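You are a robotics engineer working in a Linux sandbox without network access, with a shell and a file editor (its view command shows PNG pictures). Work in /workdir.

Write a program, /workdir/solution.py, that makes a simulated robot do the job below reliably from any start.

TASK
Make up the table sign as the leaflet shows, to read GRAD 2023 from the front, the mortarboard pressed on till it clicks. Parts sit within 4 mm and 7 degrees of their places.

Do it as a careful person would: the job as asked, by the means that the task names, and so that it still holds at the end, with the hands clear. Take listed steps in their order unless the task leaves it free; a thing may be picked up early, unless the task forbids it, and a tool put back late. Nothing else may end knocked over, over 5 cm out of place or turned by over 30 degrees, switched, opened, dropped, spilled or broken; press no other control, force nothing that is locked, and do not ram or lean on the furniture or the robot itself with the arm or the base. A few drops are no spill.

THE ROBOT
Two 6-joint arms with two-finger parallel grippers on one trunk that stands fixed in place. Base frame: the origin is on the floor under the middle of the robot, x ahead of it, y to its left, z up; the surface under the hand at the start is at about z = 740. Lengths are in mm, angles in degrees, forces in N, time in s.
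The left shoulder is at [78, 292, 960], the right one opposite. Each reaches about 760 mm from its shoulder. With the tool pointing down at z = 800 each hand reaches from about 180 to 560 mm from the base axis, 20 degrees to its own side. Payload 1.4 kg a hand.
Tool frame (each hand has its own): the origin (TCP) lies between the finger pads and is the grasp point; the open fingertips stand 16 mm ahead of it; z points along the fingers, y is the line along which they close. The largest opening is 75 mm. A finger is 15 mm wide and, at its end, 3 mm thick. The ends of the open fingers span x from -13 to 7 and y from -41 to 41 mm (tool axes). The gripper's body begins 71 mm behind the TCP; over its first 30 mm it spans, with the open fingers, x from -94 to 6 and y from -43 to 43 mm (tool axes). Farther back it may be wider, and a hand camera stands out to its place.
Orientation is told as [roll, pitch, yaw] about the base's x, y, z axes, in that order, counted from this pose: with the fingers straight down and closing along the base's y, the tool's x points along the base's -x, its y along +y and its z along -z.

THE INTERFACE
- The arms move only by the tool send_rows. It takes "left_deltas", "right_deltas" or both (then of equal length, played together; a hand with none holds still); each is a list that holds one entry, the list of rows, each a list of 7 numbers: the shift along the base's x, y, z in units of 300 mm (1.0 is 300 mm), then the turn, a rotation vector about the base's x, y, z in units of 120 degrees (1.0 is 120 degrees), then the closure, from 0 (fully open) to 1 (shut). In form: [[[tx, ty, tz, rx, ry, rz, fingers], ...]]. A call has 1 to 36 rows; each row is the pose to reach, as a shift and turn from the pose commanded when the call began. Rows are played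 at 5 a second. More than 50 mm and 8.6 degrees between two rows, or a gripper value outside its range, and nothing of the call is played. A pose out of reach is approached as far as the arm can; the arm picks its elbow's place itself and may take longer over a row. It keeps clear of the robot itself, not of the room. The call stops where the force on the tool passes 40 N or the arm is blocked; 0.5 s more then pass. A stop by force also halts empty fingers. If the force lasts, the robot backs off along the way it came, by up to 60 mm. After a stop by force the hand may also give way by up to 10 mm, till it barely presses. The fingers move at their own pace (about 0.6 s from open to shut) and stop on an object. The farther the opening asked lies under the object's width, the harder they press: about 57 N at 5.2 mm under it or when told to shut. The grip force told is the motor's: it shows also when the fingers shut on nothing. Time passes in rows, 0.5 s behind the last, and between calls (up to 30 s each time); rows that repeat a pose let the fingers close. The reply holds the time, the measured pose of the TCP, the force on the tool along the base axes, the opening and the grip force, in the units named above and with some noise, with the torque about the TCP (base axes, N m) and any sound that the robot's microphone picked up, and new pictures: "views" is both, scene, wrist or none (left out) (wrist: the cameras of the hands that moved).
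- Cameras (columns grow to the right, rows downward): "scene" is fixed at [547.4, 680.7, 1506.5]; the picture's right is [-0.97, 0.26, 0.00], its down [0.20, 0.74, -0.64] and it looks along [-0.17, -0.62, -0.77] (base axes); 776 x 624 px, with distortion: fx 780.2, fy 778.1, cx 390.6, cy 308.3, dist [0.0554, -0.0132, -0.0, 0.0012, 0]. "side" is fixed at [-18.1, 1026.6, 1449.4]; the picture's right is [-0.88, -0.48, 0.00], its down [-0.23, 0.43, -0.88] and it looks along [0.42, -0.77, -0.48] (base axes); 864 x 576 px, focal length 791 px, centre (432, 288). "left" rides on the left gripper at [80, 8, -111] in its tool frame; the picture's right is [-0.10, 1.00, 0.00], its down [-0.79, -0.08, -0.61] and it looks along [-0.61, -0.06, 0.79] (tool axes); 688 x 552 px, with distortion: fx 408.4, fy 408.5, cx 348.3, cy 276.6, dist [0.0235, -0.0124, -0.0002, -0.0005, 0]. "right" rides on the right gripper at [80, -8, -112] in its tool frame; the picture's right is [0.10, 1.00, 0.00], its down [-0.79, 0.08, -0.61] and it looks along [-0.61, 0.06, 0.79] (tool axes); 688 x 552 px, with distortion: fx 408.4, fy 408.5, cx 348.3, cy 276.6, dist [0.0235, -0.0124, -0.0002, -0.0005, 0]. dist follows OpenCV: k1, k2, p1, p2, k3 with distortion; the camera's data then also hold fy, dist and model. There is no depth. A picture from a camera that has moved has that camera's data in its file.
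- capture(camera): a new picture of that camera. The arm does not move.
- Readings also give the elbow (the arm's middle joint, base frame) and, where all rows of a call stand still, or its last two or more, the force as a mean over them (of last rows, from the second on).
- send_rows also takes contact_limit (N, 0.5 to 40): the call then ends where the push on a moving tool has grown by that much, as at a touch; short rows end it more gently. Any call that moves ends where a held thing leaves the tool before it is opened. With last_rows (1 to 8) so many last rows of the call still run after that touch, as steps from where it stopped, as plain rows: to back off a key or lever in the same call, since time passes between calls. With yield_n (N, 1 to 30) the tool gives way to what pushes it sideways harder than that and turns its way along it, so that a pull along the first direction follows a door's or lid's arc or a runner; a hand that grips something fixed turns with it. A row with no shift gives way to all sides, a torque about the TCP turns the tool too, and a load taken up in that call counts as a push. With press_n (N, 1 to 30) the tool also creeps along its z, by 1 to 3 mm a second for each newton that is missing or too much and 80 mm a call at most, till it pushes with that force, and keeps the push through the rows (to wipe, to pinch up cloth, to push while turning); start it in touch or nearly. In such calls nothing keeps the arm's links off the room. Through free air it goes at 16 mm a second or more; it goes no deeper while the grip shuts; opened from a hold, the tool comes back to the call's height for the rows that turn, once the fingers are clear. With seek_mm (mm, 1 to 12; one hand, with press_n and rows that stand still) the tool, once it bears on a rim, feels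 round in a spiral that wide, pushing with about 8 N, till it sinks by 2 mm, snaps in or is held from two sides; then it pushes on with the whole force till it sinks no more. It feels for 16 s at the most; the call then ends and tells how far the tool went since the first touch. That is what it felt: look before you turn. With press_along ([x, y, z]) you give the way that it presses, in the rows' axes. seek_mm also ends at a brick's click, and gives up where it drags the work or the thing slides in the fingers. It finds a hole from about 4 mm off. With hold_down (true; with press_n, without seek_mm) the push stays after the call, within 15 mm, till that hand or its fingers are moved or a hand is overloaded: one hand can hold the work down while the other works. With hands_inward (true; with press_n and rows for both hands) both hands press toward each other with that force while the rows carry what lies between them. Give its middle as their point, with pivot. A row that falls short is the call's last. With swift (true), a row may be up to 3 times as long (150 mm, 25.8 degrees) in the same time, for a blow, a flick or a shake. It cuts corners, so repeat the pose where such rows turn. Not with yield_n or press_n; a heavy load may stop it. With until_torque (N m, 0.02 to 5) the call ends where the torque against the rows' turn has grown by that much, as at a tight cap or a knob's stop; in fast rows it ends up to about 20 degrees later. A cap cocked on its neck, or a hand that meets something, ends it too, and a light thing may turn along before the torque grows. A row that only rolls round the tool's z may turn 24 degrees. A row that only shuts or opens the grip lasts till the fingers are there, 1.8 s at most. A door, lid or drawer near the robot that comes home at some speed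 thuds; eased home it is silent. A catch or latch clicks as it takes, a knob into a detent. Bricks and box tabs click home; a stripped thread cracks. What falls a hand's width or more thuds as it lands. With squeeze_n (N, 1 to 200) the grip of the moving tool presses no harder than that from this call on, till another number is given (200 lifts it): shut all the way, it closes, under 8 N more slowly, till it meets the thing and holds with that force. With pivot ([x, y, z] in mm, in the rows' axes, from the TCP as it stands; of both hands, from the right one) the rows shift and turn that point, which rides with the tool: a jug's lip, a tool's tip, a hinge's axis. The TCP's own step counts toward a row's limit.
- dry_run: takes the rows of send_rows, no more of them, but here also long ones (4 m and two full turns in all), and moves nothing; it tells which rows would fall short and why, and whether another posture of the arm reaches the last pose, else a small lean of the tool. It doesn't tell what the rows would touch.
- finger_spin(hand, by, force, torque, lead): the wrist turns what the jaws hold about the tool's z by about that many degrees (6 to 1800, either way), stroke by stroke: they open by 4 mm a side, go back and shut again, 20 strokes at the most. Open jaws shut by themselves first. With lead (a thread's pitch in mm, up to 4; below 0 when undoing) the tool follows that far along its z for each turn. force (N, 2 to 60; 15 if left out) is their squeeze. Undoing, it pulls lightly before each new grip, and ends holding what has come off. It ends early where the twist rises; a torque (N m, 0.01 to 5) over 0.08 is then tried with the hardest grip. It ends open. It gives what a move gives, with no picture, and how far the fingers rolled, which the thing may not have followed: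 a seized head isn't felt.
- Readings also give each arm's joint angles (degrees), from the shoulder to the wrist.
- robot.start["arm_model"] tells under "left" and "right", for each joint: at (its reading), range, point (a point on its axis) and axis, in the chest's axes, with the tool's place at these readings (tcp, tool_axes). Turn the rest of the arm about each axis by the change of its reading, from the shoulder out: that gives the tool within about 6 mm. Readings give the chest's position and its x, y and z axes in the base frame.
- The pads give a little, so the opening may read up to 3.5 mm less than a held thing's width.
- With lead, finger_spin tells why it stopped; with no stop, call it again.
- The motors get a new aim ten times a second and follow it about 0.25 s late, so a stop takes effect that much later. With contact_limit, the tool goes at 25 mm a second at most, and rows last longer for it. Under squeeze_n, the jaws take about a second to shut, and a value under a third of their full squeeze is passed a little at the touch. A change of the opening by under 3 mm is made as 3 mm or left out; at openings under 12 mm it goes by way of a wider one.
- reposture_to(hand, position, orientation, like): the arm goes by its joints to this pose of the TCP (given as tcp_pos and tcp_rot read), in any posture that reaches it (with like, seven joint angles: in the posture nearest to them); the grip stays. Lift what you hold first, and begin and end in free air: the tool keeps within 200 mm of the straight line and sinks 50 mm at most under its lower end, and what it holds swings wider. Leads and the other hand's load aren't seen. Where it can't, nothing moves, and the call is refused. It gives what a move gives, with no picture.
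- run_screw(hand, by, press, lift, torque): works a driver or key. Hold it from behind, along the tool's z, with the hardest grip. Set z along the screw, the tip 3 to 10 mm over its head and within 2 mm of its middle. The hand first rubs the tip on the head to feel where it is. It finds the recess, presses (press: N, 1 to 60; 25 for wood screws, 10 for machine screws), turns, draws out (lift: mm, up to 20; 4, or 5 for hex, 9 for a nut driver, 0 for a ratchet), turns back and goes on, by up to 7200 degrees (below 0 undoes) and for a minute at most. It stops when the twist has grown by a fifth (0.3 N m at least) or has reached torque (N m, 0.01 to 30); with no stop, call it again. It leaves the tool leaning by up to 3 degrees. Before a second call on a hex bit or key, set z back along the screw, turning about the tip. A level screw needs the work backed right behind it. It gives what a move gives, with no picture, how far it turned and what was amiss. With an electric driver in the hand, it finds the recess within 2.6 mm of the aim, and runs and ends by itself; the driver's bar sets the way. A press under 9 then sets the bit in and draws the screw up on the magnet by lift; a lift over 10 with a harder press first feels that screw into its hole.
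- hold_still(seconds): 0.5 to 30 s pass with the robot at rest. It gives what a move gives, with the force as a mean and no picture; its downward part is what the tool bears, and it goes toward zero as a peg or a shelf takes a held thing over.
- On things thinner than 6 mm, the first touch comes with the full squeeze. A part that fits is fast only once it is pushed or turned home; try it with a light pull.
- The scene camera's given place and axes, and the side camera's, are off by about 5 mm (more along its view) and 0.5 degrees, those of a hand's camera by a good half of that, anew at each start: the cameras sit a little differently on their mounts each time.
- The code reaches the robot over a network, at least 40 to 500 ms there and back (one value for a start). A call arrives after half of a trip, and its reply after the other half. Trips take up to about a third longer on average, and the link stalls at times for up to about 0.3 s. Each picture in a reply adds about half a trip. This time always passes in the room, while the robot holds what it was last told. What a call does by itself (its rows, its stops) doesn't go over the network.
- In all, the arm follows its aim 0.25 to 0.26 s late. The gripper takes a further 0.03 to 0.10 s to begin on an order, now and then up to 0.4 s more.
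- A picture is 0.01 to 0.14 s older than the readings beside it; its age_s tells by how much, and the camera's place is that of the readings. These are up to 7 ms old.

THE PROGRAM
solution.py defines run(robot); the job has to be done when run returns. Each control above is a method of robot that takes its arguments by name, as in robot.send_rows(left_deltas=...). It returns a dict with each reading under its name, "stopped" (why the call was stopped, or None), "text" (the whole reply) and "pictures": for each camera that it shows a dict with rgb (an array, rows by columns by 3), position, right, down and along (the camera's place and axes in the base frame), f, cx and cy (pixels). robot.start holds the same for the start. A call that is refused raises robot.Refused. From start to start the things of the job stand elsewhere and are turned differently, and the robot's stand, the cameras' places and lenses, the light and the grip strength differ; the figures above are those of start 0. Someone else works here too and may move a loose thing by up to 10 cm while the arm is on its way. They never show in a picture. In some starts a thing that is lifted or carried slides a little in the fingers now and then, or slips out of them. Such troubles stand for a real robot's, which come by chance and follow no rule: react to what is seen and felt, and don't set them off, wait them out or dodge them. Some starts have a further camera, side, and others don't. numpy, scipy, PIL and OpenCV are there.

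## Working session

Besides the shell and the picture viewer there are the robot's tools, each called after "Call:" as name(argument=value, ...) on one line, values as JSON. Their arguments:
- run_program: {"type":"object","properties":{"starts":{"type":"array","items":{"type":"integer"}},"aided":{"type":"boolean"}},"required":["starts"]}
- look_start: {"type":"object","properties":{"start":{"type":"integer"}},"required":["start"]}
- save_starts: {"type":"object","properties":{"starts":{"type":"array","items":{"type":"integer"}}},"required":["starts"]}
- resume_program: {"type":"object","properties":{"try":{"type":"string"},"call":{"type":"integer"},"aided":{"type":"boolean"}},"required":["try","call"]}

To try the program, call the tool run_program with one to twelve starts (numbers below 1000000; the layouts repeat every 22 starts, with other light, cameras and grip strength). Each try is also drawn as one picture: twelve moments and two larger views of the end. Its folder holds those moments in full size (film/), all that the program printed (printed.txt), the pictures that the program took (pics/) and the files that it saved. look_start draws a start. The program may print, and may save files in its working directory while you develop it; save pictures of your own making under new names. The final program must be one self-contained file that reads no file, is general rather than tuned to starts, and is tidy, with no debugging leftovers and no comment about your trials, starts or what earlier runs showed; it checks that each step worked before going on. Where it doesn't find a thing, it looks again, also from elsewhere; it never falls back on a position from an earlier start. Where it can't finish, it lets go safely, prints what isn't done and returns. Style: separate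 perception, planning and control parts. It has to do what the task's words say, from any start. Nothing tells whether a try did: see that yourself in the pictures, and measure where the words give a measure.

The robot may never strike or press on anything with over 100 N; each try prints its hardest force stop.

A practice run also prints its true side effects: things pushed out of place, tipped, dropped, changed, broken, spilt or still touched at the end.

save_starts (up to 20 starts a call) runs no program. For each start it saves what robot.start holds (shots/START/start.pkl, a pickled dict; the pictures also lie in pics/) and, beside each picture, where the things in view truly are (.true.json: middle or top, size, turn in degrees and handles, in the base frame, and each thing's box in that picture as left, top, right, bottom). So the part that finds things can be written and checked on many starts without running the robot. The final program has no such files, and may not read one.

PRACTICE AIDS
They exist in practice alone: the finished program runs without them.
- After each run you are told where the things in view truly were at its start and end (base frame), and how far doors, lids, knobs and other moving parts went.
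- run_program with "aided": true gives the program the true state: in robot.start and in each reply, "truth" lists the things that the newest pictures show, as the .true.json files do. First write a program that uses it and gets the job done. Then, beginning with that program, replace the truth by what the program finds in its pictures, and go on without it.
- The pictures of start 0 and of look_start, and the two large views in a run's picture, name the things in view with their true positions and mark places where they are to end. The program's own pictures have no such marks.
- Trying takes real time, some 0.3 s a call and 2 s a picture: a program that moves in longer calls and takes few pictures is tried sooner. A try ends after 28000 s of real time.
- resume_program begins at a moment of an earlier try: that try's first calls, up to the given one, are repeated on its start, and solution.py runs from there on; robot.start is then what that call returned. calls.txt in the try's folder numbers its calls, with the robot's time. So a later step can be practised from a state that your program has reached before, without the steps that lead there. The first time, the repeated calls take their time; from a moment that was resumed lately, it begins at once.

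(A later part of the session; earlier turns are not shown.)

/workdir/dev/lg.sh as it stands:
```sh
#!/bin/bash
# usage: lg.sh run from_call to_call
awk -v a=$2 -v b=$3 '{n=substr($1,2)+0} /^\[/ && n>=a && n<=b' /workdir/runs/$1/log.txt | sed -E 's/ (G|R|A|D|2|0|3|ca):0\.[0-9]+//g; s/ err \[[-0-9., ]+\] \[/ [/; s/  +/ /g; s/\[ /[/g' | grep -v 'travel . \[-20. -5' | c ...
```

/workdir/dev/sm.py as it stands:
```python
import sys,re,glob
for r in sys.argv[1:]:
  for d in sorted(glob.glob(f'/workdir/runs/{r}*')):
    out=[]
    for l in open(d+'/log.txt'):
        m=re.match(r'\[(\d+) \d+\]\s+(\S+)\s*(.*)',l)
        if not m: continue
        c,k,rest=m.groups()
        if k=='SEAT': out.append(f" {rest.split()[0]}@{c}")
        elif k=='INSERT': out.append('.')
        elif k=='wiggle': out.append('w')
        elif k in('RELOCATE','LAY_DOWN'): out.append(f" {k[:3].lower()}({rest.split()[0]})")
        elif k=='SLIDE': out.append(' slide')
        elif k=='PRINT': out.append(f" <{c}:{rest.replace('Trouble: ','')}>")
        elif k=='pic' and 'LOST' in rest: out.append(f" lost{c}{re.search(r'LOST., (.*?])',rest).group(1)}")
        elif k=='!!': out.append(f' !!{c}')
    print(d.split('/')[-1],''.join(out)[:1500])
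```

Call:
run_program(starts=[229,223,217,230,231,232,233,234,235,236,237,238])

```text
start 229: the program ran to its end; ended at 809 s after 473 calls; force stops 0; side effects: none; picture: runs/031_start229/film.png
truly, at the start (base frame, mm): sign plinth middle [572.0, -80.0, 779.0], turned -93.0 degrees; g-shaped letter middle [589.0, -406.0, 748.0], turned -128.0 degrees; r-shaped letter middle [629.0, 156.0, 748.0], turned -97.0 degrees; a-shaped letter middle [565.0, -311.0, 748.0], turned -92.0 degrees; d-shaped letter middle [584.0, 256.0, 748.0], turned -100.0 degrees; two-shaped numeral middle [329.0, -236.0, 748.0], turned -76.0 degrees; zero-shaped numeral middle [467.0, 241.0, 748.0], turned -75.0 degrees; two-shaped numeral middle [479.0, 167.0, 748.0], turned -92.0 degrees; three-shaped numeral middle [402.0, -310.0, 748.0], turned -83.0 degrees; mortarboard middle [424.0, -169.0, 751.0], turned -11.0 degrees
truly, at the end (base frame, mm): sign plinth middle [356.0, -22.0, 779.0], turned -74.0 degrees; g-shaped letter middle [357.0, 81.0, 846.0], turned -73.0 degrees; r-shaped letter middle [375.0, 18.0, 846.0], turned -73.0 degrees; a-shaped letter middle [394.0, -46.0, 846.0], turned -73.0 degrees; d-shaped letter middle [413.0, -109.0, 846.0], turned -74.0 degrees; two-shaped numeral middle [296.0, 74.0, 781.0], turned -74.0 degrees; zero-shaped numeral middle [310.0, 26.0, 781.0], turned -74.0 degrees; two-shaped numeral middle [325.0, -22.0, 781.0], turned -73.0 degrees; three-shaped numeral middle [339.0, -70.0, 781.0], turned -73.0 degrees; mortarboard middle [349.0, -133.0, 791.0], turned -74.0 degrees
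Trouble: the A slipped from the right hand
The sign is made up.
calls 473 pics 195 clock 808 cpu 96

start 223: the program ran to its end; ended at 1163 s after 570 calls; force stops 0; side effects: none; picture: runs/031_start223/film.png
truly, at the start (base frame, mm): sign plinth middle [525.0, -116.0, 779.0], turned -172.0 degrees; g-shaped letter middle [551.0, -508.0, 748.0], turned -66.0 degrees; r-shaped letter middle [659.0, 42.0, 748.0], turned -65.0 degrees; a-shaped letter middle [487.0, -261.0, 748.0], turned -109.0 degrees; d-shaped letter middle [628.0, 180.0, 748.0], turned -76.0 degrees; two-shaped numeral middle [405.0, -352.0, 748.0], turned -134.0 degrees; zero-shaped numeral middle [555.0, 93.0, 748.0], turned -82.0 degrees; two-shaped numeral middle [406.0, 70.0, 748.0], turned -70.0 degrees; three-shaped numeral middle [546.0, -409.0, 748.0], turned -87.0 degrees; mortarboard middle [289.0, -209.0, 751.0], turned -69.0 degrees
truly, at the end (base frame, mm): sign plinth middle [357.0, -34.0, 779.0], turned 128.0 degrees; g-shaped letter middle [395.0, -130.0, 846.0], turned 129.0 degrees; r-shaped letter middle [354.0, -78.0, 846.0], turned 128.0 degrees; a-shaped letter middle [313.0, -27.0, 846.0], turned 129.0 degrees; d-shaped letter middle [272.0, 25.0, 846.0], turned 129.0 degrees; two-shaped numeral middle [386.0, -22.0, 781.0], turned 128.0 degrees; zero-shaped numeral middle [417.0, -62.0, 781.0], turned 129.0 degrees; two-shaped numeral middle [448.0, -101.0, 781.0], turned 129.0 degrees; three-shaped numeral middle [355.0, 17.0, 781.0], turned 128.0 degrees; mortarboard middle [322.0, 71.0, 791.0], turned 128.0 degrees
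Trouble: the G slipped from the right hand
Trouble: the G isn't where it was
The sign is made up.
calls 570 pics 226 clock 1161 cpu 102

start 217: the program ran to its end; ended at 912 s after 525 calls; force stops 0; side effects: none; picture: runs/031_start217/film.png
truly, at the start (base frame, mm): sign plinth middle [590.0, -41.0, 779.0], turned 116.0 degrees; g-shaped letter middle [584.0, -422.0, 748.0], turned -83.0 degrees; r-shaped letter middle [582.0, 175.0, 748.0], turned -89.0 degrees; a-shaped letter middle [656.0, -250.0, 748.0], turned -86.0 degrees; d-shaped letter middle [566.0, 258.0, 748.0], turned -97.0 degrees; two-shaped numeral middle [475.0, -287.0, 748.0], turned -108.0 degrees; zero-shaped numeral middle [379.0, 220.0, 748.0], turned -59.0 degrees; two-shaped numeral middle [358.0, 58.0, 748.0], turned -58.0 degrees; three-shaped numeral middle [380.0, -243.0, 748.0], turned -49.0 degrees; mortarboard middle [383.0, -108.0, 751.0], turned 73.0 degrees
truly, at the end (base frame, mm): sign plinth middle [340.0, -15.0, 779.0], turned 97.0 degrees; g-shaped letter middle [321.0, -116.0, 846.0], turned 97.0 degrees; r-shaped letter middle [314.0, -51.0, 846.0], turned 96.0 degrees; a-shaped letter middle [306.0, 15.0, 846.0], turned 97.0 degrees; d-shaped letter middle [298.0, 81.0, 846.0], turned 97.0 degrees; two-shaped numeral middle [370.0, -20.0, 781.0], turned 96.0 degrees; zero-shaped numeral middle [376.0, -70.0, 781.0], turned 96.0 degrees; two-shaped numeral middle [382.0, -119.0, 781.0], turned 97.0 degrees; three-shaped numeral middle [365.0, 29.0, 781.0], turned 97.0 degrees; mortarboard middle [366.0, 93.0, 791.0], turned 97.0 degrees
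Trouble: the cap isn't where it was
Trouble: the A slipped from the right hand
Trouble: the 2 has slid in the fingers
The sign is made up.
calls 525 pics 215 clock 911 cpu 108

start 230: the program ran to its end; ended at 955 s after 488 calls; force stops 0; side effects: none; picture: runs/031_start230/film.png
truly, at the start (base frame, mm): sign plinth middle [449.0, -90.0, 779.0], turned 175.0 degrees; g-shaped letter middle [598.0, -482.0, 748.0], turned -75.0 degrees; r-shaped letter middle [651.0, 70.0, 748.0], turned -79.0 degrees; a-shaped letter middle [660.0, -280.0, 748.0], turned -53.0 degrees; d-shaped letter middle [660.0, 161.0, 748.0], turned -87.0 degrees; two-shaped numeral middle [347.0, -262.0, 748.0], turned -108.0 degrees; zero-shaped numeral middle [547.0, 185.0, 748.0], turned -78.0 degrees; two-shaped numeral middle [399.0, 59.0, 748.0], turned -82.0 degrees; three-shaped numeral middle [466.0, -365.0, 748.0], turned -113.0 degrees; mortarboard middle [474.0, -257.0, 751.0], turned 59.0 degrees
truly, at the end (base frame, mm): sign plinth middle [449.0, -90.0, 779.0], turned 175.0 degrees; g-shaped letter middle [545.0, -129.0, 846.0], turned 175.0 degrees; r-shaped letter middle [479.0, -123.0, 846.0], turned 174.0 degrees; a-shaped letter middle [413.0, -117.0, 846.0], turned 174.0 degrees; d-shaped letter middle [348.0, -111.0, 846.0], turned 175.0 degrees; two-shaped numeral middle [460.0, -62.0, 781.0], turned 175.0 degrees; zero-shaped numeral middle [510.0, -66.0, 781.0], turned 175.0 degrees; two-shaped numeral middle [560.0, -71.0, 781.0], turned 175.0 degrees; three-shaped numeral middle [411.0, -57.0, 781.0], turned 174.0 degrees; mortarboard middle [349.0, -43.0, 791.0], turned 175.0 degrees
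Trouble: the G slipped from the right hand
Trouble: the 3 slipped from the right hand
Trouble: the cap slipped from the right hand
The sign is made up.
calls 488 pics 199 clock 954 cpu 81

start 231: the program ran to its end; ended at 953 s after 518 calls; force stops 0; side effects: none; picture: runs/031_start231/film.png
truly, at the start (base frame, mm): sign plinth middle [574.0, 11.0, 779.0], turned -104.0 degrees; g-shaped letter middle [581.0, -309.0, 748.0], turned -100.0 degrees; r-shaped letter middle [561.0, 220.0, 748.0], turned -95.0 degrees; a-shaped letter middle [585.0, -219.0, 748.0], turned -87.0 degrees; d-shaped letter middle [588.0, 333.0, 748.0], turned -70.0 degrees; two-shaped numeral middle [359.0, -197.0, 748.0], turned -99.0 degrees; zero-shaped numeral middle [427.0, 266.0, 748.0], turned -107.0 degrees; two-shaped numeral middle [330.0, 113.0, 748.0], turned -112.0 degrees; three-shaped numeral middle [480.0, -328.0, 748.0], turned -69.0 degrees; mortarboard middle [316.0, -71.0, 751.0], turned -137.0 degrees
truly, at the end (base frame, mm): sign plinth middle [351.0, 47.0, 779.0], turned -65.0 degrees; g-shaped letter middle [335.0, 149.0, 846.0], turned -64.0 degrees; r-shaped letter middle [364.0, 89.0, 846.0], turned -65.0 degrees; a-shaped letter middle [392.0, 30.0, 846.0], turned -64.0 degrees; d-shaped letter middle [420.0, -30.0, 846.0], turned -65.0 degrees; two-shaped numeral middle [277.0, 132.0, 781.0], turned -65.0 degrees; zero-shaped numeral middle [298.0, 87.0, 781.0], turned -64.0 degrees; two-shaped numeral middle [320.0, 42.0, 781.0], turned -65.0 degrees; three-shaped numeral middle [342.0, -3.0, 781.0], turned -65.0 degrees; mortarboard middle [361.0, -64.0, 791.0], turned -64.0 degrees
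Trouble: the 0 has slid in the fingers
Trouble: the 0 has slid in the fingers
The sign is made up.
calls 518 pics 200 clock 952 cpu 92

start 232: the program ran to its end; ended at 933 s after 520 calls; force stops 0; side effects: none; picture: runs/031_start232/film.png
truly, at the start (base frame, mm): sign plinth middle [511.0, 3.0, 779.0], turned 0.0 degrees; g-shaped letter middle [555.0, -363.0, 748.0], turned -100.0 degrees; r-shaped letter middle [560.0, 171.0, 748.0], turned -98.0 degrees; a-shaped letter middle [588.0, -259.0, 748.0], turned -109.0 degrees; d-shaped letter middle [588.0, 274.0, 748.0], turned -117.0 degrees; two-shaped numeral middle [365.0, -150.0, 748.0], turned -105.0 degrees; zero-shaped numeral middle [383.0, 216.0, 748.0], turned -94.0 degrees; two-shaped numeral middle [370.0, 116.0, 748.0], turned -91.0 degrees; three-shaped numeral middle [350.0, -295.0, 748.0], turned -97.0 degrees; mortarboard middle [614.0, -132.0, 751.0], turned -145.0 degrees
truly, at the end (base frame, mm): sign plinth middle [358.0, 24.0, 779.0], turned 40.0 degrees; g-shaped letter middle [263.0, -17.0, 846.0], turned 40.0 degrees; r-shaped letter middle [313.0, 25.0, 846.0], turned 40.0 degrees; a-shaped letter middle [364.0, 68.0, 846.0], turned 41.0 degrees; d-shaped letter middle [414.0, 111.0, 846.0], turned 40.0 degrees; two-shaped numeral middle [370.0, -5.0, 781.0], turned 40.0 degrees; zero-shaped numeral middle [332.0, -38.0, 781.0], turned 40.0 degrees; two-shaped numeral middle [294.0, -70.0, 781.0], turned 40.0 degrees; three-shaped numeral middle [408.0, 27.0, 781.0], turned 40.0 degrees; mortarboard middle [462.0, 62.0, 791.0], turned 40.0 degrees
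The sign is made up.
calls 520 pics 205 clock 932 cpu 93

start 233: the program ran to its end; ended at 921 s after 475 calls; force stops 0; side effects: none; picture: runs/031_start233/film.png
truly, at the start (base frame, mm): sign plinth middle [590.0, -83.0, 779.0], turned 93.0 degrees; g-shaped letter middle [689.0, -374.0, 748.0], turned -89.0 degrees; r-shaped letter middle [557.0, 121.0, 748.0], turned -85.0 degrees; a-shaped letter middle [613.0, -291.0, 748.0], turned -83.0 degrees; d-shaped letter middle [573.0, 245.0, 748.0], turned -109.0 degrees; two-shaped numeral middle [359.0, -297.0, 748.0], turned -66.0 degrees; zero-shaped numeral middle [449.0, 244.0, 748.0], turned -69.0 degrees; two-shaped numeral middle [391.0, 10.0, 748.0], turned -79.0 degrees; three-shaped numeral middle [476.0, -421.0, 748.0], turned -103.0 degrees; mortarboard middle [469.0, -158.0, 751.0], turned 88.0 degrees
truly, at the end (base frame, mm): sign plinth middle [360.0, -77.0, 779.0], turned 112.0 degrees; g-shaped letter middle [369.0, -181.0, 846.0], turned 112.0 degrees; r-shaped letter middle [344.0, -119.0, 846.0], turned 112.0 degrees; a-shaped letter middle [321.0, -58.0, 846.0], turned 112.0 degrees; d-shaped letter middle [296.0, 3.0, 846.0], turned 111.0 degrees; two-shaped numeral middle [392.0, -75.0, 781.0], turned 112.0 degrees; zero-shaped numeral middle [410.0, -122.0, 781.0], turned 112.0 degrees; two-shaped numeral middle [428.0, -168.0, 781.0], turned 112.0 degrees; three-shaped numeral middle [373.0, -28.0, 781.0], turned 111.0 degrees; mortarboard middle [358.0, 33.0, 791.0], turned 112.0 degrees
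Trouble: the cap isn't where it was
The sign is made up.
calls 475 pics 195 clock 919 cpu 79

start 234: the program ran to its end; ended at 1112 s after 592 calls; force stops 0; side effects: none; picture: runs/031_start234/film.png
truly, at the start (base frame, mm): sign plinth middle [463.0, -34.0, 779.0], turned -171.0 degrees; g-shaped letter middle [557.0, -394.0, 748.0], turned -83.0 degrees; r-shaped letter middle [667.0, 106.0, 748.0], turned -71.0 degrees; a-shaped letter middle [550.0, -177.0, 748.0], turned -62.0 degrees; d-shaped letter middle [624.0, 247.0, 748.0], turned -79.0 degrees; two-shaped numeral middle [335.0, -210.0, 748.0], turned -63.0 degrees; zero-shaped numeral middle [407.0, 233.0, 748.0], turned -117.0 degrees; two-shaped numeral middle [558.0, 148.0, 748.0], turned -122.0 degrees; three-shaped numeral middle [506.0, -291.0, 748.0], turned -80.0 degrees; mortarboard middle [344.0, -301.0, 751.0], turned -74.0 degrees
truly, at the end (base frame, mm): sign plinth middle [360.0, -24.0, 779.0], turned 130.0 degrees; g-shaped letter middle [400.0, -120.0, 846.0], turned 130.0 degrees; r-shaped letter middle [359.0, -69.0, 846.0], turned 130.0 degrees; a-shaped letter middle [316.0, -18.0, 846.0], turned 129.0 degrees; d-shaped letter middle [274.0, 33.0, 846.0], turned 130.0 degrees; two-shaped numeral middle [390.0, -12.0, 781.0], turned 129.0 degrees; zero-shaped numeral middle [421.0, -50.0, 781.0], turned 129.0 degrees; two-shaped numeral middle [453.0, -89.0, 781.0], turned 129.0 degrees; three-shaped numeral middle [358.0, 26.0, 781.0], turned 129.0 degrees; mortarboard middle [353.0, -295.0, 761.0], turned 178.0 degrees
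Trouble: the right hand missed the cap
Trouble: the cap isn't where it was
Trouble: the cap isn't where it was
Trouble: found no way to move the cap
Trouble: found no way to move the cap
Trouble: found no way to move the cap
Trouble: the cap isn't where it was
Trouble: the cap isn't where it was
Trouble: the cap isn't where it was
Trouble: found no way to move the cap
Trouble: found no way to move the cap
Trouble: found no way to move the cap
Trouble: found no way to move the cap
Not in place: cap
calls 592 pics 280 clock 1112 cpu 169

start 235: the program ran to its end; ended at 1005 s after 544 calls; force stops 0; side effects: none; picture: runs/031_start235/film.png
truly, at the start (base frame, mm): sign plinth middle [573.0, -66.0, 779.0], turned -79.0 degrees; g-shaped letter middle [647.0, -383.0, 748.0], turned -128.0 degrees; r-shaped letter middle [563.0, 142.0, 748.0], turned -96.0 degrees; a-shaped letter middle [668.0, -282.0, 748.0], turned -89.0 degrees; d-shaped letter middle [560.0, 265.0, 748.0], turned -75.0 degrees; two-shaped numeral middle [487.0, -286.0, 748.0], turned -119.0 degrees; zero-shaped numeral middle [315.0, 112.0, 748.0], turned -46.0 degrees; two-shaped numeral middle [360.0, 16.0, 748.0], turned -99.0 degrees; three-shaped numeral middle [511.0, -362.0, 748.0], turned -95.0 degrees; mortarboard middle [312.0, -146.0, 751.0], turned 141.0 degrees
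truly, at the end (base frame, mm): sign plinth middle [336.0, 53.0, 779.0], turned -62.0 degrees; g-shaped letter middle [317.0, 155.0, 846.0], turned -62.0 degrees; r-shaped letter middle [347.0, 96.0, 846.0], turned -62.0 degrees; a-shaped letter middle [378.0, 38.0, 846.0], turned -62.0 degrees; d-shaped letter middle [409.0, -20.0, 846.0], turned -62.0 degrees; two-shaped numeral middle [259.0, 136.0, 781.0], turned -63.0 degrees; zero-shaped numeral middle [282.0, 92.0, 781.0], turned -62.0 degrees; two-shaped numeral middle [305.0, 47.0, 781.0], turned -62.0 degrees; three-shaped numeral middle [329.0, 3.0, 781.0], turned -63.0 degrees; mortarboard middle [351.0, -56.0, 791.0], turned -63.0 degrees
Trouble: the 2 isn't where it was
The sign is made up.
calls 544 pics 211 clock 1003 cpu 97

start 236: the program ran to its end; ended at 840 s after 451 calls; force stops 0; side effects: none; picture: runs/031_start236/film.png
truly, at the start (base frame, mm): sign plinth middle [507.0, -79.0, 779.0], turned 93.0 degrees; g-shaped letter middle [592.0, -414.0, 748.0], turned -80.0 degrees; r-shaped letter middle [598.0, 155.0, 748.0], turned -78.0 degrees; a-shaped letter middle [566.0, -284.0, 748.0], turned -92.0 degrees; d-shaped letter middle [638.0, 239.0, 748.0], turned -82.0 degrees; two-shaped numeral middle [395.0, -285.0, 748.0], turned -58.0 degrees; zero-shaped numeral middle [352.0, 215.0, 748.0], turned -52.0 degrees; two-shaped numeral middle [445.0, 134.0, 748.0], turned -81.0 degrees; three-shaped numeral middle [479.0, -406.0, 748.0], turned -104.0 degrees; mortarboard middle [330.0, -170.0, 751.0], turned 45.0 degrees
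truly, at the end (base frame, mm): sign plinth middle [347.0, -54.0, 779.0], turned 114.0 degrees; g-shaped letter middle [361.0, -157.0, 846.0], turned 114.0 degrees; r-shaped letter middle [334.0, -97.0, 846.0], turned 114.0 degrees; a-shaped letter middle [306.0, -37.0, 846.0], turned 114.0 degrees; d-shaped letter middle [279.0, 24.0, 846.0], turned 114.0 degrees; two-shaped numeral middle [379.0, -50.0, 781.0], turned 114.0 degrees; zero-shaped numeral middle [399.0, -96.0, 781.0], turned 114.0 degrees; two-shaped numeral middle [419.0, -142.0, 781.0], turned 114.0 degrees; three-shaped numeral middle [358.0, -5.0, 781.0], turned 114.0 degrees; mortarboard middle [339.0, 56.0, 791.0], turned 114.0 degrees
The sign is made up.
calls 451 pics 185 clock 838 cpu 81

start 237: the program ran to its end; ended at 862 s after 502 calls; force stops 0; side effects: none; picture: runs/031_start237/film.png
truly, at the start (base frame, mm): sign plinth middle [514.0, 67.0, 779.0], turned -179.0 degrees; g-shaped letter middle [609.0, -264.0, 748.0], turned -90.0 degrees; r-shaped letter middle [571.0, 205.0, 748.0], turned -54.0 degrees; a-shaped letter middle [609.0, -155.0, 748.0], turned -91.0 degrees; d-shaped letter middle [703.0, 305.0, 748.0], turned -100.0 degrees; two-shaped numeral middle [364.0, -148.0, 748.0], turned -68.0 degrees; zero-shaped numeral middle [530.0, 365.0, 748.0], turned -62.0 degrees; two-shaped numeral middle [462.0, 265.0, 748.0], turned -123.0 degrees; three-shaped numeral middle [471.0, -314.0, 748.0], turned -88.0 degrees; mortarboard middle [323.0, -60.0, 751.0], turned -149.0 degrees
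truly, at the end (base frame, mm): sign plinth middle [331.0, -37.0, 779.0], turned 121.0 degrees; g-shaped letter middle [356.0, -137.0, 846.0], turned 121.0 degrees; r-shaped letter middle [322.0, -80.0, 846.0], turned 121.0 degrees; a-shaped letter middle [288.0, -24.0, 846.0], turned 121.0 degrees; d-shaped letter middle [254.0, 33.0, 846.0], turned 121.0 degrees; two-shaped numeral middle [361.0, -29.0, 781.0], turned 121.0 degrees; zero-shaped numeral middle [387.0, -72.0, 781.0], turned 121.0 degrees; two-shaped numeral middle [413.0, -115.0, 781.0], turned 121.0 degrees; three-shaped numeral middle [336.0, 14.0, 781.0], turned 120.0 degrees; mortarboard middle [310.0, 72.0, 791.0], turned 121.0 degrees
Trouble: the A slipped from the right hand
The sign is made up.
calls 502 pics 200 clock 862 cpu 87

start 238: the program ran to its end; ended at 878 s after 525 calls; force stops 0; side effects: none; picture: runs/031_start238/film.png
truly, at the start (base frame, mm): sign plinth middle [602.0, -90.0, 779.0], turned -87.0 degrees; g-shaped letter middle [652.0, -431.0, 748.0], turned -126.0 degrees; r-shaped letter middle [552.0, 122.0, 748.0], turned -80.0 degrees; a-shaped letter middle [554.0, -292.0, 748.0], turned -86.0 degrees; d-shaped letter middle [661.0, 195.0, 748.0], turned -93.0 degrees; two-shaped numeral middle [440.0, -322.0, 748.0], turned -107.0 degrees; zero-shaped numeral middle [523.0, 217.0, 748.0], turned -91.0 degrees; two-shaped numeral middle [395.0, -27.0, 748.0], turned -76.0 degrees; three-shaped numeral middle [534.0, -360.0, 748.0], turned -82.0 degrees; mortarboard middle [374.0, -111.0, 751.0], turned 80.0 degrees
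truly, at the end (base frame, mm): sign plinth middle [357.0, 101.0, 779.0], turned -49.0 degrees; g-shaped letter middle [314.0, 195.0, 846.0], turned -49.0 degrees; r-shaped letter middle [358.0, 145.0, 846.0], turned -49.0 degrees; a-shaped letter middle [401.0, 96.0, 846.0], turned -49.0 degrees; d-shaped letter middle [445.0, 46.0, 846.0], turned -49.0 degrees; two-shaped numeral middle [263.0, 164.0, 781.0], turned -49.0 degrees; zero-shaped numeral middle [296.0, 126.0, 781.0], turned -48.0 degrees; two-shaped numeral middle [329.0, 88.0, 781.0], turned -49.0 degrees; three-shaped numeral middle [361.0, 50.0, 781.0], turned -49.0 degrees; mortarboard middle [397.0, -2.0, 791.0], turned -49.0 degrees
Trouble: the right hand is held up
Trouble: the R slipped from the right hand
The sign is made up.
calls 525 pics 208 clock 878 cpu 90
```

```bash
cd /workdir; python3 dev/sm.py 031 | cut -c1-420; dev/lg.sh 031_start234 440 520 170 | head -110
```

```text
031_start217  slide rel(2) lay(2) rel(cap) <29:the cap isn't where it was> slide rel(cap) lay(cap) G@99. R@151. !!186 <186:the A slipped from the right hand> A@217. D@260. 2@308.w 0@354. <385:the 2 has slid in the fingers> lay(2) 2@421. 3@471. cap@500. <525:The sign is made up.>
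031_start223  slide rel(2) lay(2) !!68 <68:the G slipped from the right hand> <76:the G isn't where it was> G@107.w R@155. A@207. D@257. 2@306. 0@353. 2@396. 3@442.w.w. rel(cap) lay(cap) cap@523.w. <570:The sign is made up.>
031_start229  lost17['3'] slide rel(cap) lay(cap) G@80. R@126. !!154 <154:the A slipped from the right hand> A@183. D@235. 2@284. 0@326. 2@374. 3@416. cap@447. <473:The sign is made up.>
031_start230  rel(G) !!15 <15:the G slipped from the right hand> rel(G) lay(G) G@62.w R@111. A@162. D@212. 2@256.w 0@308. 2@352.w !!386 <386:the 3 slipped from the right hand> 3@417. cap@448 !!449 <449:the cap slipped from the right hand> cap@464. <488:The sign is made up.>
031_start231  lost0['2'] slide rel(2) lay(2) rel(cap) lay(cap) lost45['2'] G@87. R@133. A@188.w. D@248. 2@292.w. <340:the 0 has slid in the fingers> <348:the 0 has slid in the fingers> 0@367.w 2@419. 3@465. cap@494. <518:The sign is made up.>
031_start232  slide rel(2) lay(2) G@69. R@115. A@162. D@208. 2@261.w. 0@325.w 2@375. 3@428.w. rel(cap) lay(cap) cap@492. <520:The sign is made up.>
031_start233  slide rel(2) lay(2) rel(cap) <26:the cap isn't where it was> slide rel(cap) lay(cap) G@97. R@145. A@188. D@239. 2@287. 0@334. 2@378.w 3@422.w cap@452. <475:The sign is made up.>
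031_start234  slide G@51. R@98. A@144. D@191. 2@237. 0@281. 2@325.w. 3@392. rel(cap) lay(cap) <439:the right hand missed the cap> lost445['cap'] <446:the cap isn't where it was> lost461['cap'] <461:the cap isn't where it was> rel(cap) <477:found no way to move the cap> rel(cap) <480:found no way to move the cap> rel(cap) <483:found no way to move the cap> rel(cap) <501:the cap isn't where it was> rel(cap) lost512['ca
031_start235  slide rel(R) lay(R) rel(0) lay(0) rel(2) lay(2) G@107.w.w. R@174. A@220. D@265. 2@316.w. 0@374. lost400['2'] <401:the 2 isn't where it was> 2@428. 3@477.w. cap@519. <544:The sign is made up.>
031_start236  slide rel(cap) lay(cap) G@69. R@119. A@167. D@214. 2@258. 0@305. 2@349.w 3@394. cap@429. <451:The sign is made up.>
031_start237  slide rel(2) lay(2) rel(cap) lay(cap) G@81. R@129. !!157 <157:the A slipped from the right hand> A@187. D@238. 2@286. 0@335. 2@381.w.w. 3@448. cap@480. <502:The sign is made up.>
031_start238  slide rel(R) lay(R) rel(2) lay(2) <40:the right hand is held up> G@89. !!117 <117:the R slipped from the right hand> R@147. A@192.w. rel(D) lay(D) D@269. 2@315. 0@362. 2@411.w. 3@468.w cap@502. <525:The sign is made up.>
[441 768] pic 187 scene pl:0.84 0.1s
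[442 768] pic 188 left 0.0s
[443 768] pic 189 right pl:0.86 0.2s
[443 768] COME_DOWN cap right x[0, -1, 16]z[-0.0, -0.17, -0.98]c-1o64 m58
[444 773] travel r [2. 13. 128. 37. 78. -84.] [340.7 -302.8 820.9]
[445 773] pic 190 scene pl:0.85 ('LOST', ['cap']) 2.7s
[446 773] pic 191 right | MISS cap? 0.8s
[446 773] PRINT Trouble: the cap isn't where it was
[446 773] SURVEY
[448 781] pic 192 scene pl:0.85 2.4s
[449 781] pic 193 left 0.0s
[450 781] pic 194 right pl:0.85 0.5s
[450 781] GLANCE left 
[451 790] travel l [51. 19. 92. 27. 68. 86.] [287.1 -154.5 1014.5]
[452 790] pic 195 left pl:0.68 0.5s
[453 790] pic 196 scene pl:0.83 2.6s
[454 799] GLANCE right 
[455 802] travel r [4. 2. 120. 57. 93. -22.] [290.6 -316.3 908.2]
[456 802] pic 197 right pl:0.88 ('NEW', ['cap']) 0.4s
[457 802] pic 198 scene pl:0.84 0.1s
[458 805] COME_DOWN cap right x[0, -1, 16]z[-0.0, -0.17, -0.98]c-1o64 m60
[459 809] travel r [-3. 22. 115. 54. 70. -97.] [344.3 -303.8 825.8]
[460 809] pic 199 scene pl:0.84 0.1s
[461 809] pic 200 right pl:0.98 | MISS ('LOST', ['cap']) cap? 1.3s
[461 809] PRINT Trouble: the cap isn't where it was
[461 809] START_AFRESH
[462 815] SURVEY
[463 815] pic 201 scene ('NEW', ['plinth', 'G', 'R', 'A', 'D', '2', '0', '2', '3']) 2.9s
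[464 815] pic 202 left 0.1s
[465 815] pic 203 right 0.5s
[465 815] GLANCE left 
[466 825] travel l [64. 22. 93. 27. 89. -83.] [317.3 -139.3 957.5]
[467 825] pic 204 left ('NEW', ['cap']) 0.8s
[468 825] pic 205 scene pl:0.84 0.2s
[469 832] GLANCE left plinth
[470 837] travel l [48. 19. 88. 58. 89. -69.] [358.4 25.9 957.9]
[471 837] pic 206 left pl:0.80 0.4s
[472 837] pic 207 scene pl:0.83 0.1s
[473 843] GLANCE right plinth
[474 848] travel r [60. 9. 108. 38. 115. -87.] [348.9 -17.1 970. ]
[475 848] pic 208 right pl:0.90 0.5s
[476 848] pic 209 scene pl:0.82 0.1s
[477 855] RELOCATE cap 8
[477 855] PULLPLAN None
[477 855] PRINT Trouble: found no way to move the cap
[477 855] SURVEY
[478 855] pic 210 scene pl:0.84 0.1s
[479 855] pic 211 left 0.0s
[480 855] pic 212 right 0.0s
[480 855] RELOCATE cap 8
[480 855] PULLPLAN None
[480 855] PRINT Trouble: found no way to move the cap
[480 855] SURVEY
[481 855] pic 213 scene pl:0.84 0.1s
[482 855] pic 214 left 0.0s
[483 855] pic 215 right 0.0s
[483 855] RELOCATE cap 8
[483 855] PULLPLAN None
[483 855] PRINT Trouble: found no way to move the cap
[483 855] START_AFRESH
[483 855] SURVEY
[484 855] pic 216 scene ('NEW', ['plinth', 'G', 'R', 'A', 'D', '2', '0', '2', '3']) 3.1s
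[485 855] pic 217 left 0.0s
[486 855] pic 218 right 0.8s
[486 855] GLANCE left 
[487 867] travel l [54. -19. 106. 65. 59. 80.] [114.8 18.1 1106. ]
[488 867] pic 219 left ('NEW', ['cap']) 0.4s
[489 867] pic 220 scene pl:0.84 0.1s
[490 872] GLANCE left plinth
[491 877] travel l [56. 9. 100. 53. 94. -73.] [316.3 19.7 970.6]
[492 877] pic 221 left pl:0.80 0.5s
[493 877] pic 222 scene pl:0.82 0.1s
[494 884] GLANCE right plinth
[495 888] travel r [47. 23. 84. 63. 97. -87.] [388.3 -41.8 955.4]
[496 888] pic 223 right 0.2s
[497 888] pic 224 scene pl:0.84 0.2s
[498 894] RELOCATE cap 8
[498 894] COME_DOWN cap right x[0, -3, 17]z[-0.0, -0.77, -0.64]c-1o75 m224
[499 898] travel r [23. 5. 128. 40. 103. -35.] [319.1 -259.1 868. ]
[500 898] pic 225 scene pl:0.83 0.2s
[501 898] pic 226 right | MISS cap[402.5 -283.7 751.7]@-98 0.6s
[501 898] confirm cap True
[501 898] PRINT Trouble: the cap isn't where it was
[501 898] SURVEY
[503 902] pic 227 scene pl:0.84 0.1s
[504 902] pic 228 left 0.0s
[505 902] pic 229 right 0.1s
[505 902] GLANCE right plinth
[506 907] travel r [21. 21. 77. 74. 67. 96.] [411.3 -54.7 1050.2]
[507 907] pic 230 right 0.2s
[508 907] pic 231 scene pl:0.85 0.2s
[509 912] RELOCATE cap 8
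[509 912] COME_DOWN cap right x[0, 2, 17]z[-0.0, 0.5, -0.87]c-1o75 m209
[510 916] travel r [4. 15. 135. 9. 93. 9.] [399.3 -286.1 819.7]
[511 916] pic 232 scene pl:0.84 0.2s
[512 916] pic 233 right | MISS ('LOST', ['cap']) cap? 0.5s
[512 916] PRINT Trouble: the cap isn't where it was
[512 916] SURVEY
[514 920] pic 234 scene pl:0.85 3.2s
[515 920] pic 235 left 0.0s
[516 920] pic 236 right 0.3s
[516 920] GLANCE left 
[517 930] travel l [61. 18. 95. 24. 95. -58.] [347.7 -110.5 977.8]
[518 930] pic 237 left 0.8s
[519 930] pic 238 scene pl:0.83 3.0s
[520 940] GLANCE right 
```

```bash
cd /workdir; dev/lg.sh 031_start234 410 441 170; r=runs/031_start234; python3 dev/mont.py /tmp/m.jpg 4 0.55 n $r/o17[7-9]_right.jpg $r/o18[0-9]_right.jpg $r/o191*.jpg $r/o197*.jpg $r/o200*.jpg $r/o226*.jpg $r/o233*.jpg; sed -n '/^def cap_/,/^def /p' src/b_shapes.py; grep -n "rests" src/b_shapes.py
```

```text
[410 723] travel r [1. 21. 118. 39. 89. -12.] [342.6 -305.8 821.4]
[411 723] pic 176 scene pl:0.85 0.1s
[412 723] pic 177 right ca*:0.89 cap[342.7 -304.6 751.9]@-74 0.1s
[413 725] glide r 35.5 err [-0.8 0.2 -0.7 0.1 0.1 -0.2] F [-0.6 -0.4 1.6] w 75.1
[414 725] pic 178 right ca*:0.92 cap[342.7 -304.6 751.9]@-74 0.1s
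[415 727] glide r 19.1 err [-0.6 0.2 -1.1 -0. 0.1 -0. ] F [1.3 -0.6 0.9] w 75.1
[416 729] grip r 54.0 52.9 True moved [-0.6 -0.2 -0.5 -0. 0.2 0.1]
[417 731] glide r 55.0 err [-2.8 0.1 -2. 0.1 0.7 -0. ] F [0.4 0.1 -1.3] w 52.9
[418 731] pic 179 right ca*:0.88 capheld[0.5 -0.1 -0.4 -0.2 0.1 -0. ] 0.1s
[418 731] LAY_DOWN cap 8 
[419 736] travel r [-9. 14. 128. 37. 88. 84.] [341.6 -298.4 820.4]
[420 738] glide r 55.4 err [0.1 -0.2 0.7 -0.1 -0.3 -0.2] F [0.1 0.5 0.5] w 52.9
[422 741] glide r 55.0 err [-2.6 -0.2 -1.4 -0.1 0.6 -0.3] F [1. -0.3 -2.3] w 75.1
[423 741] pic 180 right ca*:0.94 cap[339.8 -300.1 751.8]@180 0.1s
[423 741] SURVEY
[425 746] pic 181 scene pl:0.85 0.1s
[426 746] pic 182 left 0.0s
[427 746] pic 183 right pl:0.85 0.1s
[427 746] COME_DOWN cap right x[0, -1, 16]z[-0.0, -0.17, -0.98]c-1o64 m58
[428 750] travel r [2. 13. 128. 37. 78. -84.] [340.6 -301.6 821.6]
[429 750] pic 184 scene pl:0.85 0.1s
[430 750] pic 185 right ca*:0.83 cap[340. -300.1 751.9]@180 0.1s
[430 750] confirm cap True
[431 753] glide r 36.0 err [-2.9 -0.5 -2.8 -0. 0.6 0. ] F [-1.5 -0.5 0.2] w 64.1
[432 753] pic 186 right ca*:0.87 cap[340. -300.1 751.9]@180 0.1s
[433 755] glide r 4.1 err [-2.5 0.5 -2. -0.1 0.5 0.2] F [0.3 -0.8 -1.2] w 64.1
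[434 756] glide r 3.3 err [1.4 1.4 1.7 0.2 -0.2 0.3] F [0. 0.3 -1.3] w 64.1
[435 758] glide r 21.8 err [1.3 0.1 1.9 -0. -0.3 0.1] F [0. 0.4 1.1] w 64.1
[436 759] glide r 2.3 err [0.1 0.1 -0.1 -0. -0.1 -0. ] F [-0.5 -0.4 1.3] w 64.1
[437 761] grip r 54.0 21.4 False moved [-0.4 -0.1 -0.6 0.1 0.1 -0.2]
[439 765] glide r 55.0 err [-2.2 -0.5 -1.4 0. 0.5 0. ] F [-0.1 0.2 -1.4] w 64.1
[439 765] PRINT Trouble: the right hand missed the cap
[439 765] SURVEY
[441 768] pic 187 scene pl:0.84 0.1s
def cap_shape():
    """The mortarboard, standing on its crown with the tassel toward -y."""
    edges = (prism_edges(rectangle(-BOARD, -BOARD, BOARD, BOARD), BOARD_LOW, BOARD_TOP, 0.9)
             + prism_edges(circle((0, 0), CROWN), 0, BOARD_LOW, smooth=True, ends=(-1,))
             + prism_edges(circle((0, 0), 4.0, 10), BOARD_TOP, BUTTON_TOP, smooth=True, ends=(1,)))
    cord = [((0, -4, 22.5), (0, -28, 22.5), 0.9), ((0, -28.5, 14), (0, -28.5, 6), 2.5)]

    def trim(points):
        return np.minimum.reduce([cylinder_distance(points, (0, 0), 4.0, BOARD_TOP, BUTTON_TOP)]
                                 + [rod_distance(points, *rod) for rod in cord])

    def distance(points):
        board = box_distance(points, (-BOARD, -BOARD, BOARD_LOW), (BOARD, BOARD, BOARD_TOP))
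        return np.minimum.reduce([board, cylinder_distance(points, (0, 0), CROWN, 0, BOARD_TOP),
                                  trim(points)])

    return Shape((-BOARD, -BOARD - 4, 0), (BOARD, BOARD + 4, BUTTON_TOP), distance, edges,
                 lambda points: np.where(trim(points) < 0.3, GOLD, BLACK),
                 rests=(np.eye(4), rot_x(180)), likes=4)


def plinth_shape(rounding=0.6):
64:    def __init__(self, low, high, distance, edges=(), paint=None, rests=(np.eye(4),), likes=1,
69:        self.distance, self.edges, self.paint, self.rests = distance, np.array(edges), paint, rests
148:    rests = (rot_x(-90), rot_x(90), np.eye(4), rot_y(90), rot_y(-90), rot_y(180))
151:                 lambda points: np.where(points[:, 2] < FOOT + 0.1, NAVY, colour), rests,
173:                 rests=(np.eye(4), rot_x(180)), likes=4)
```

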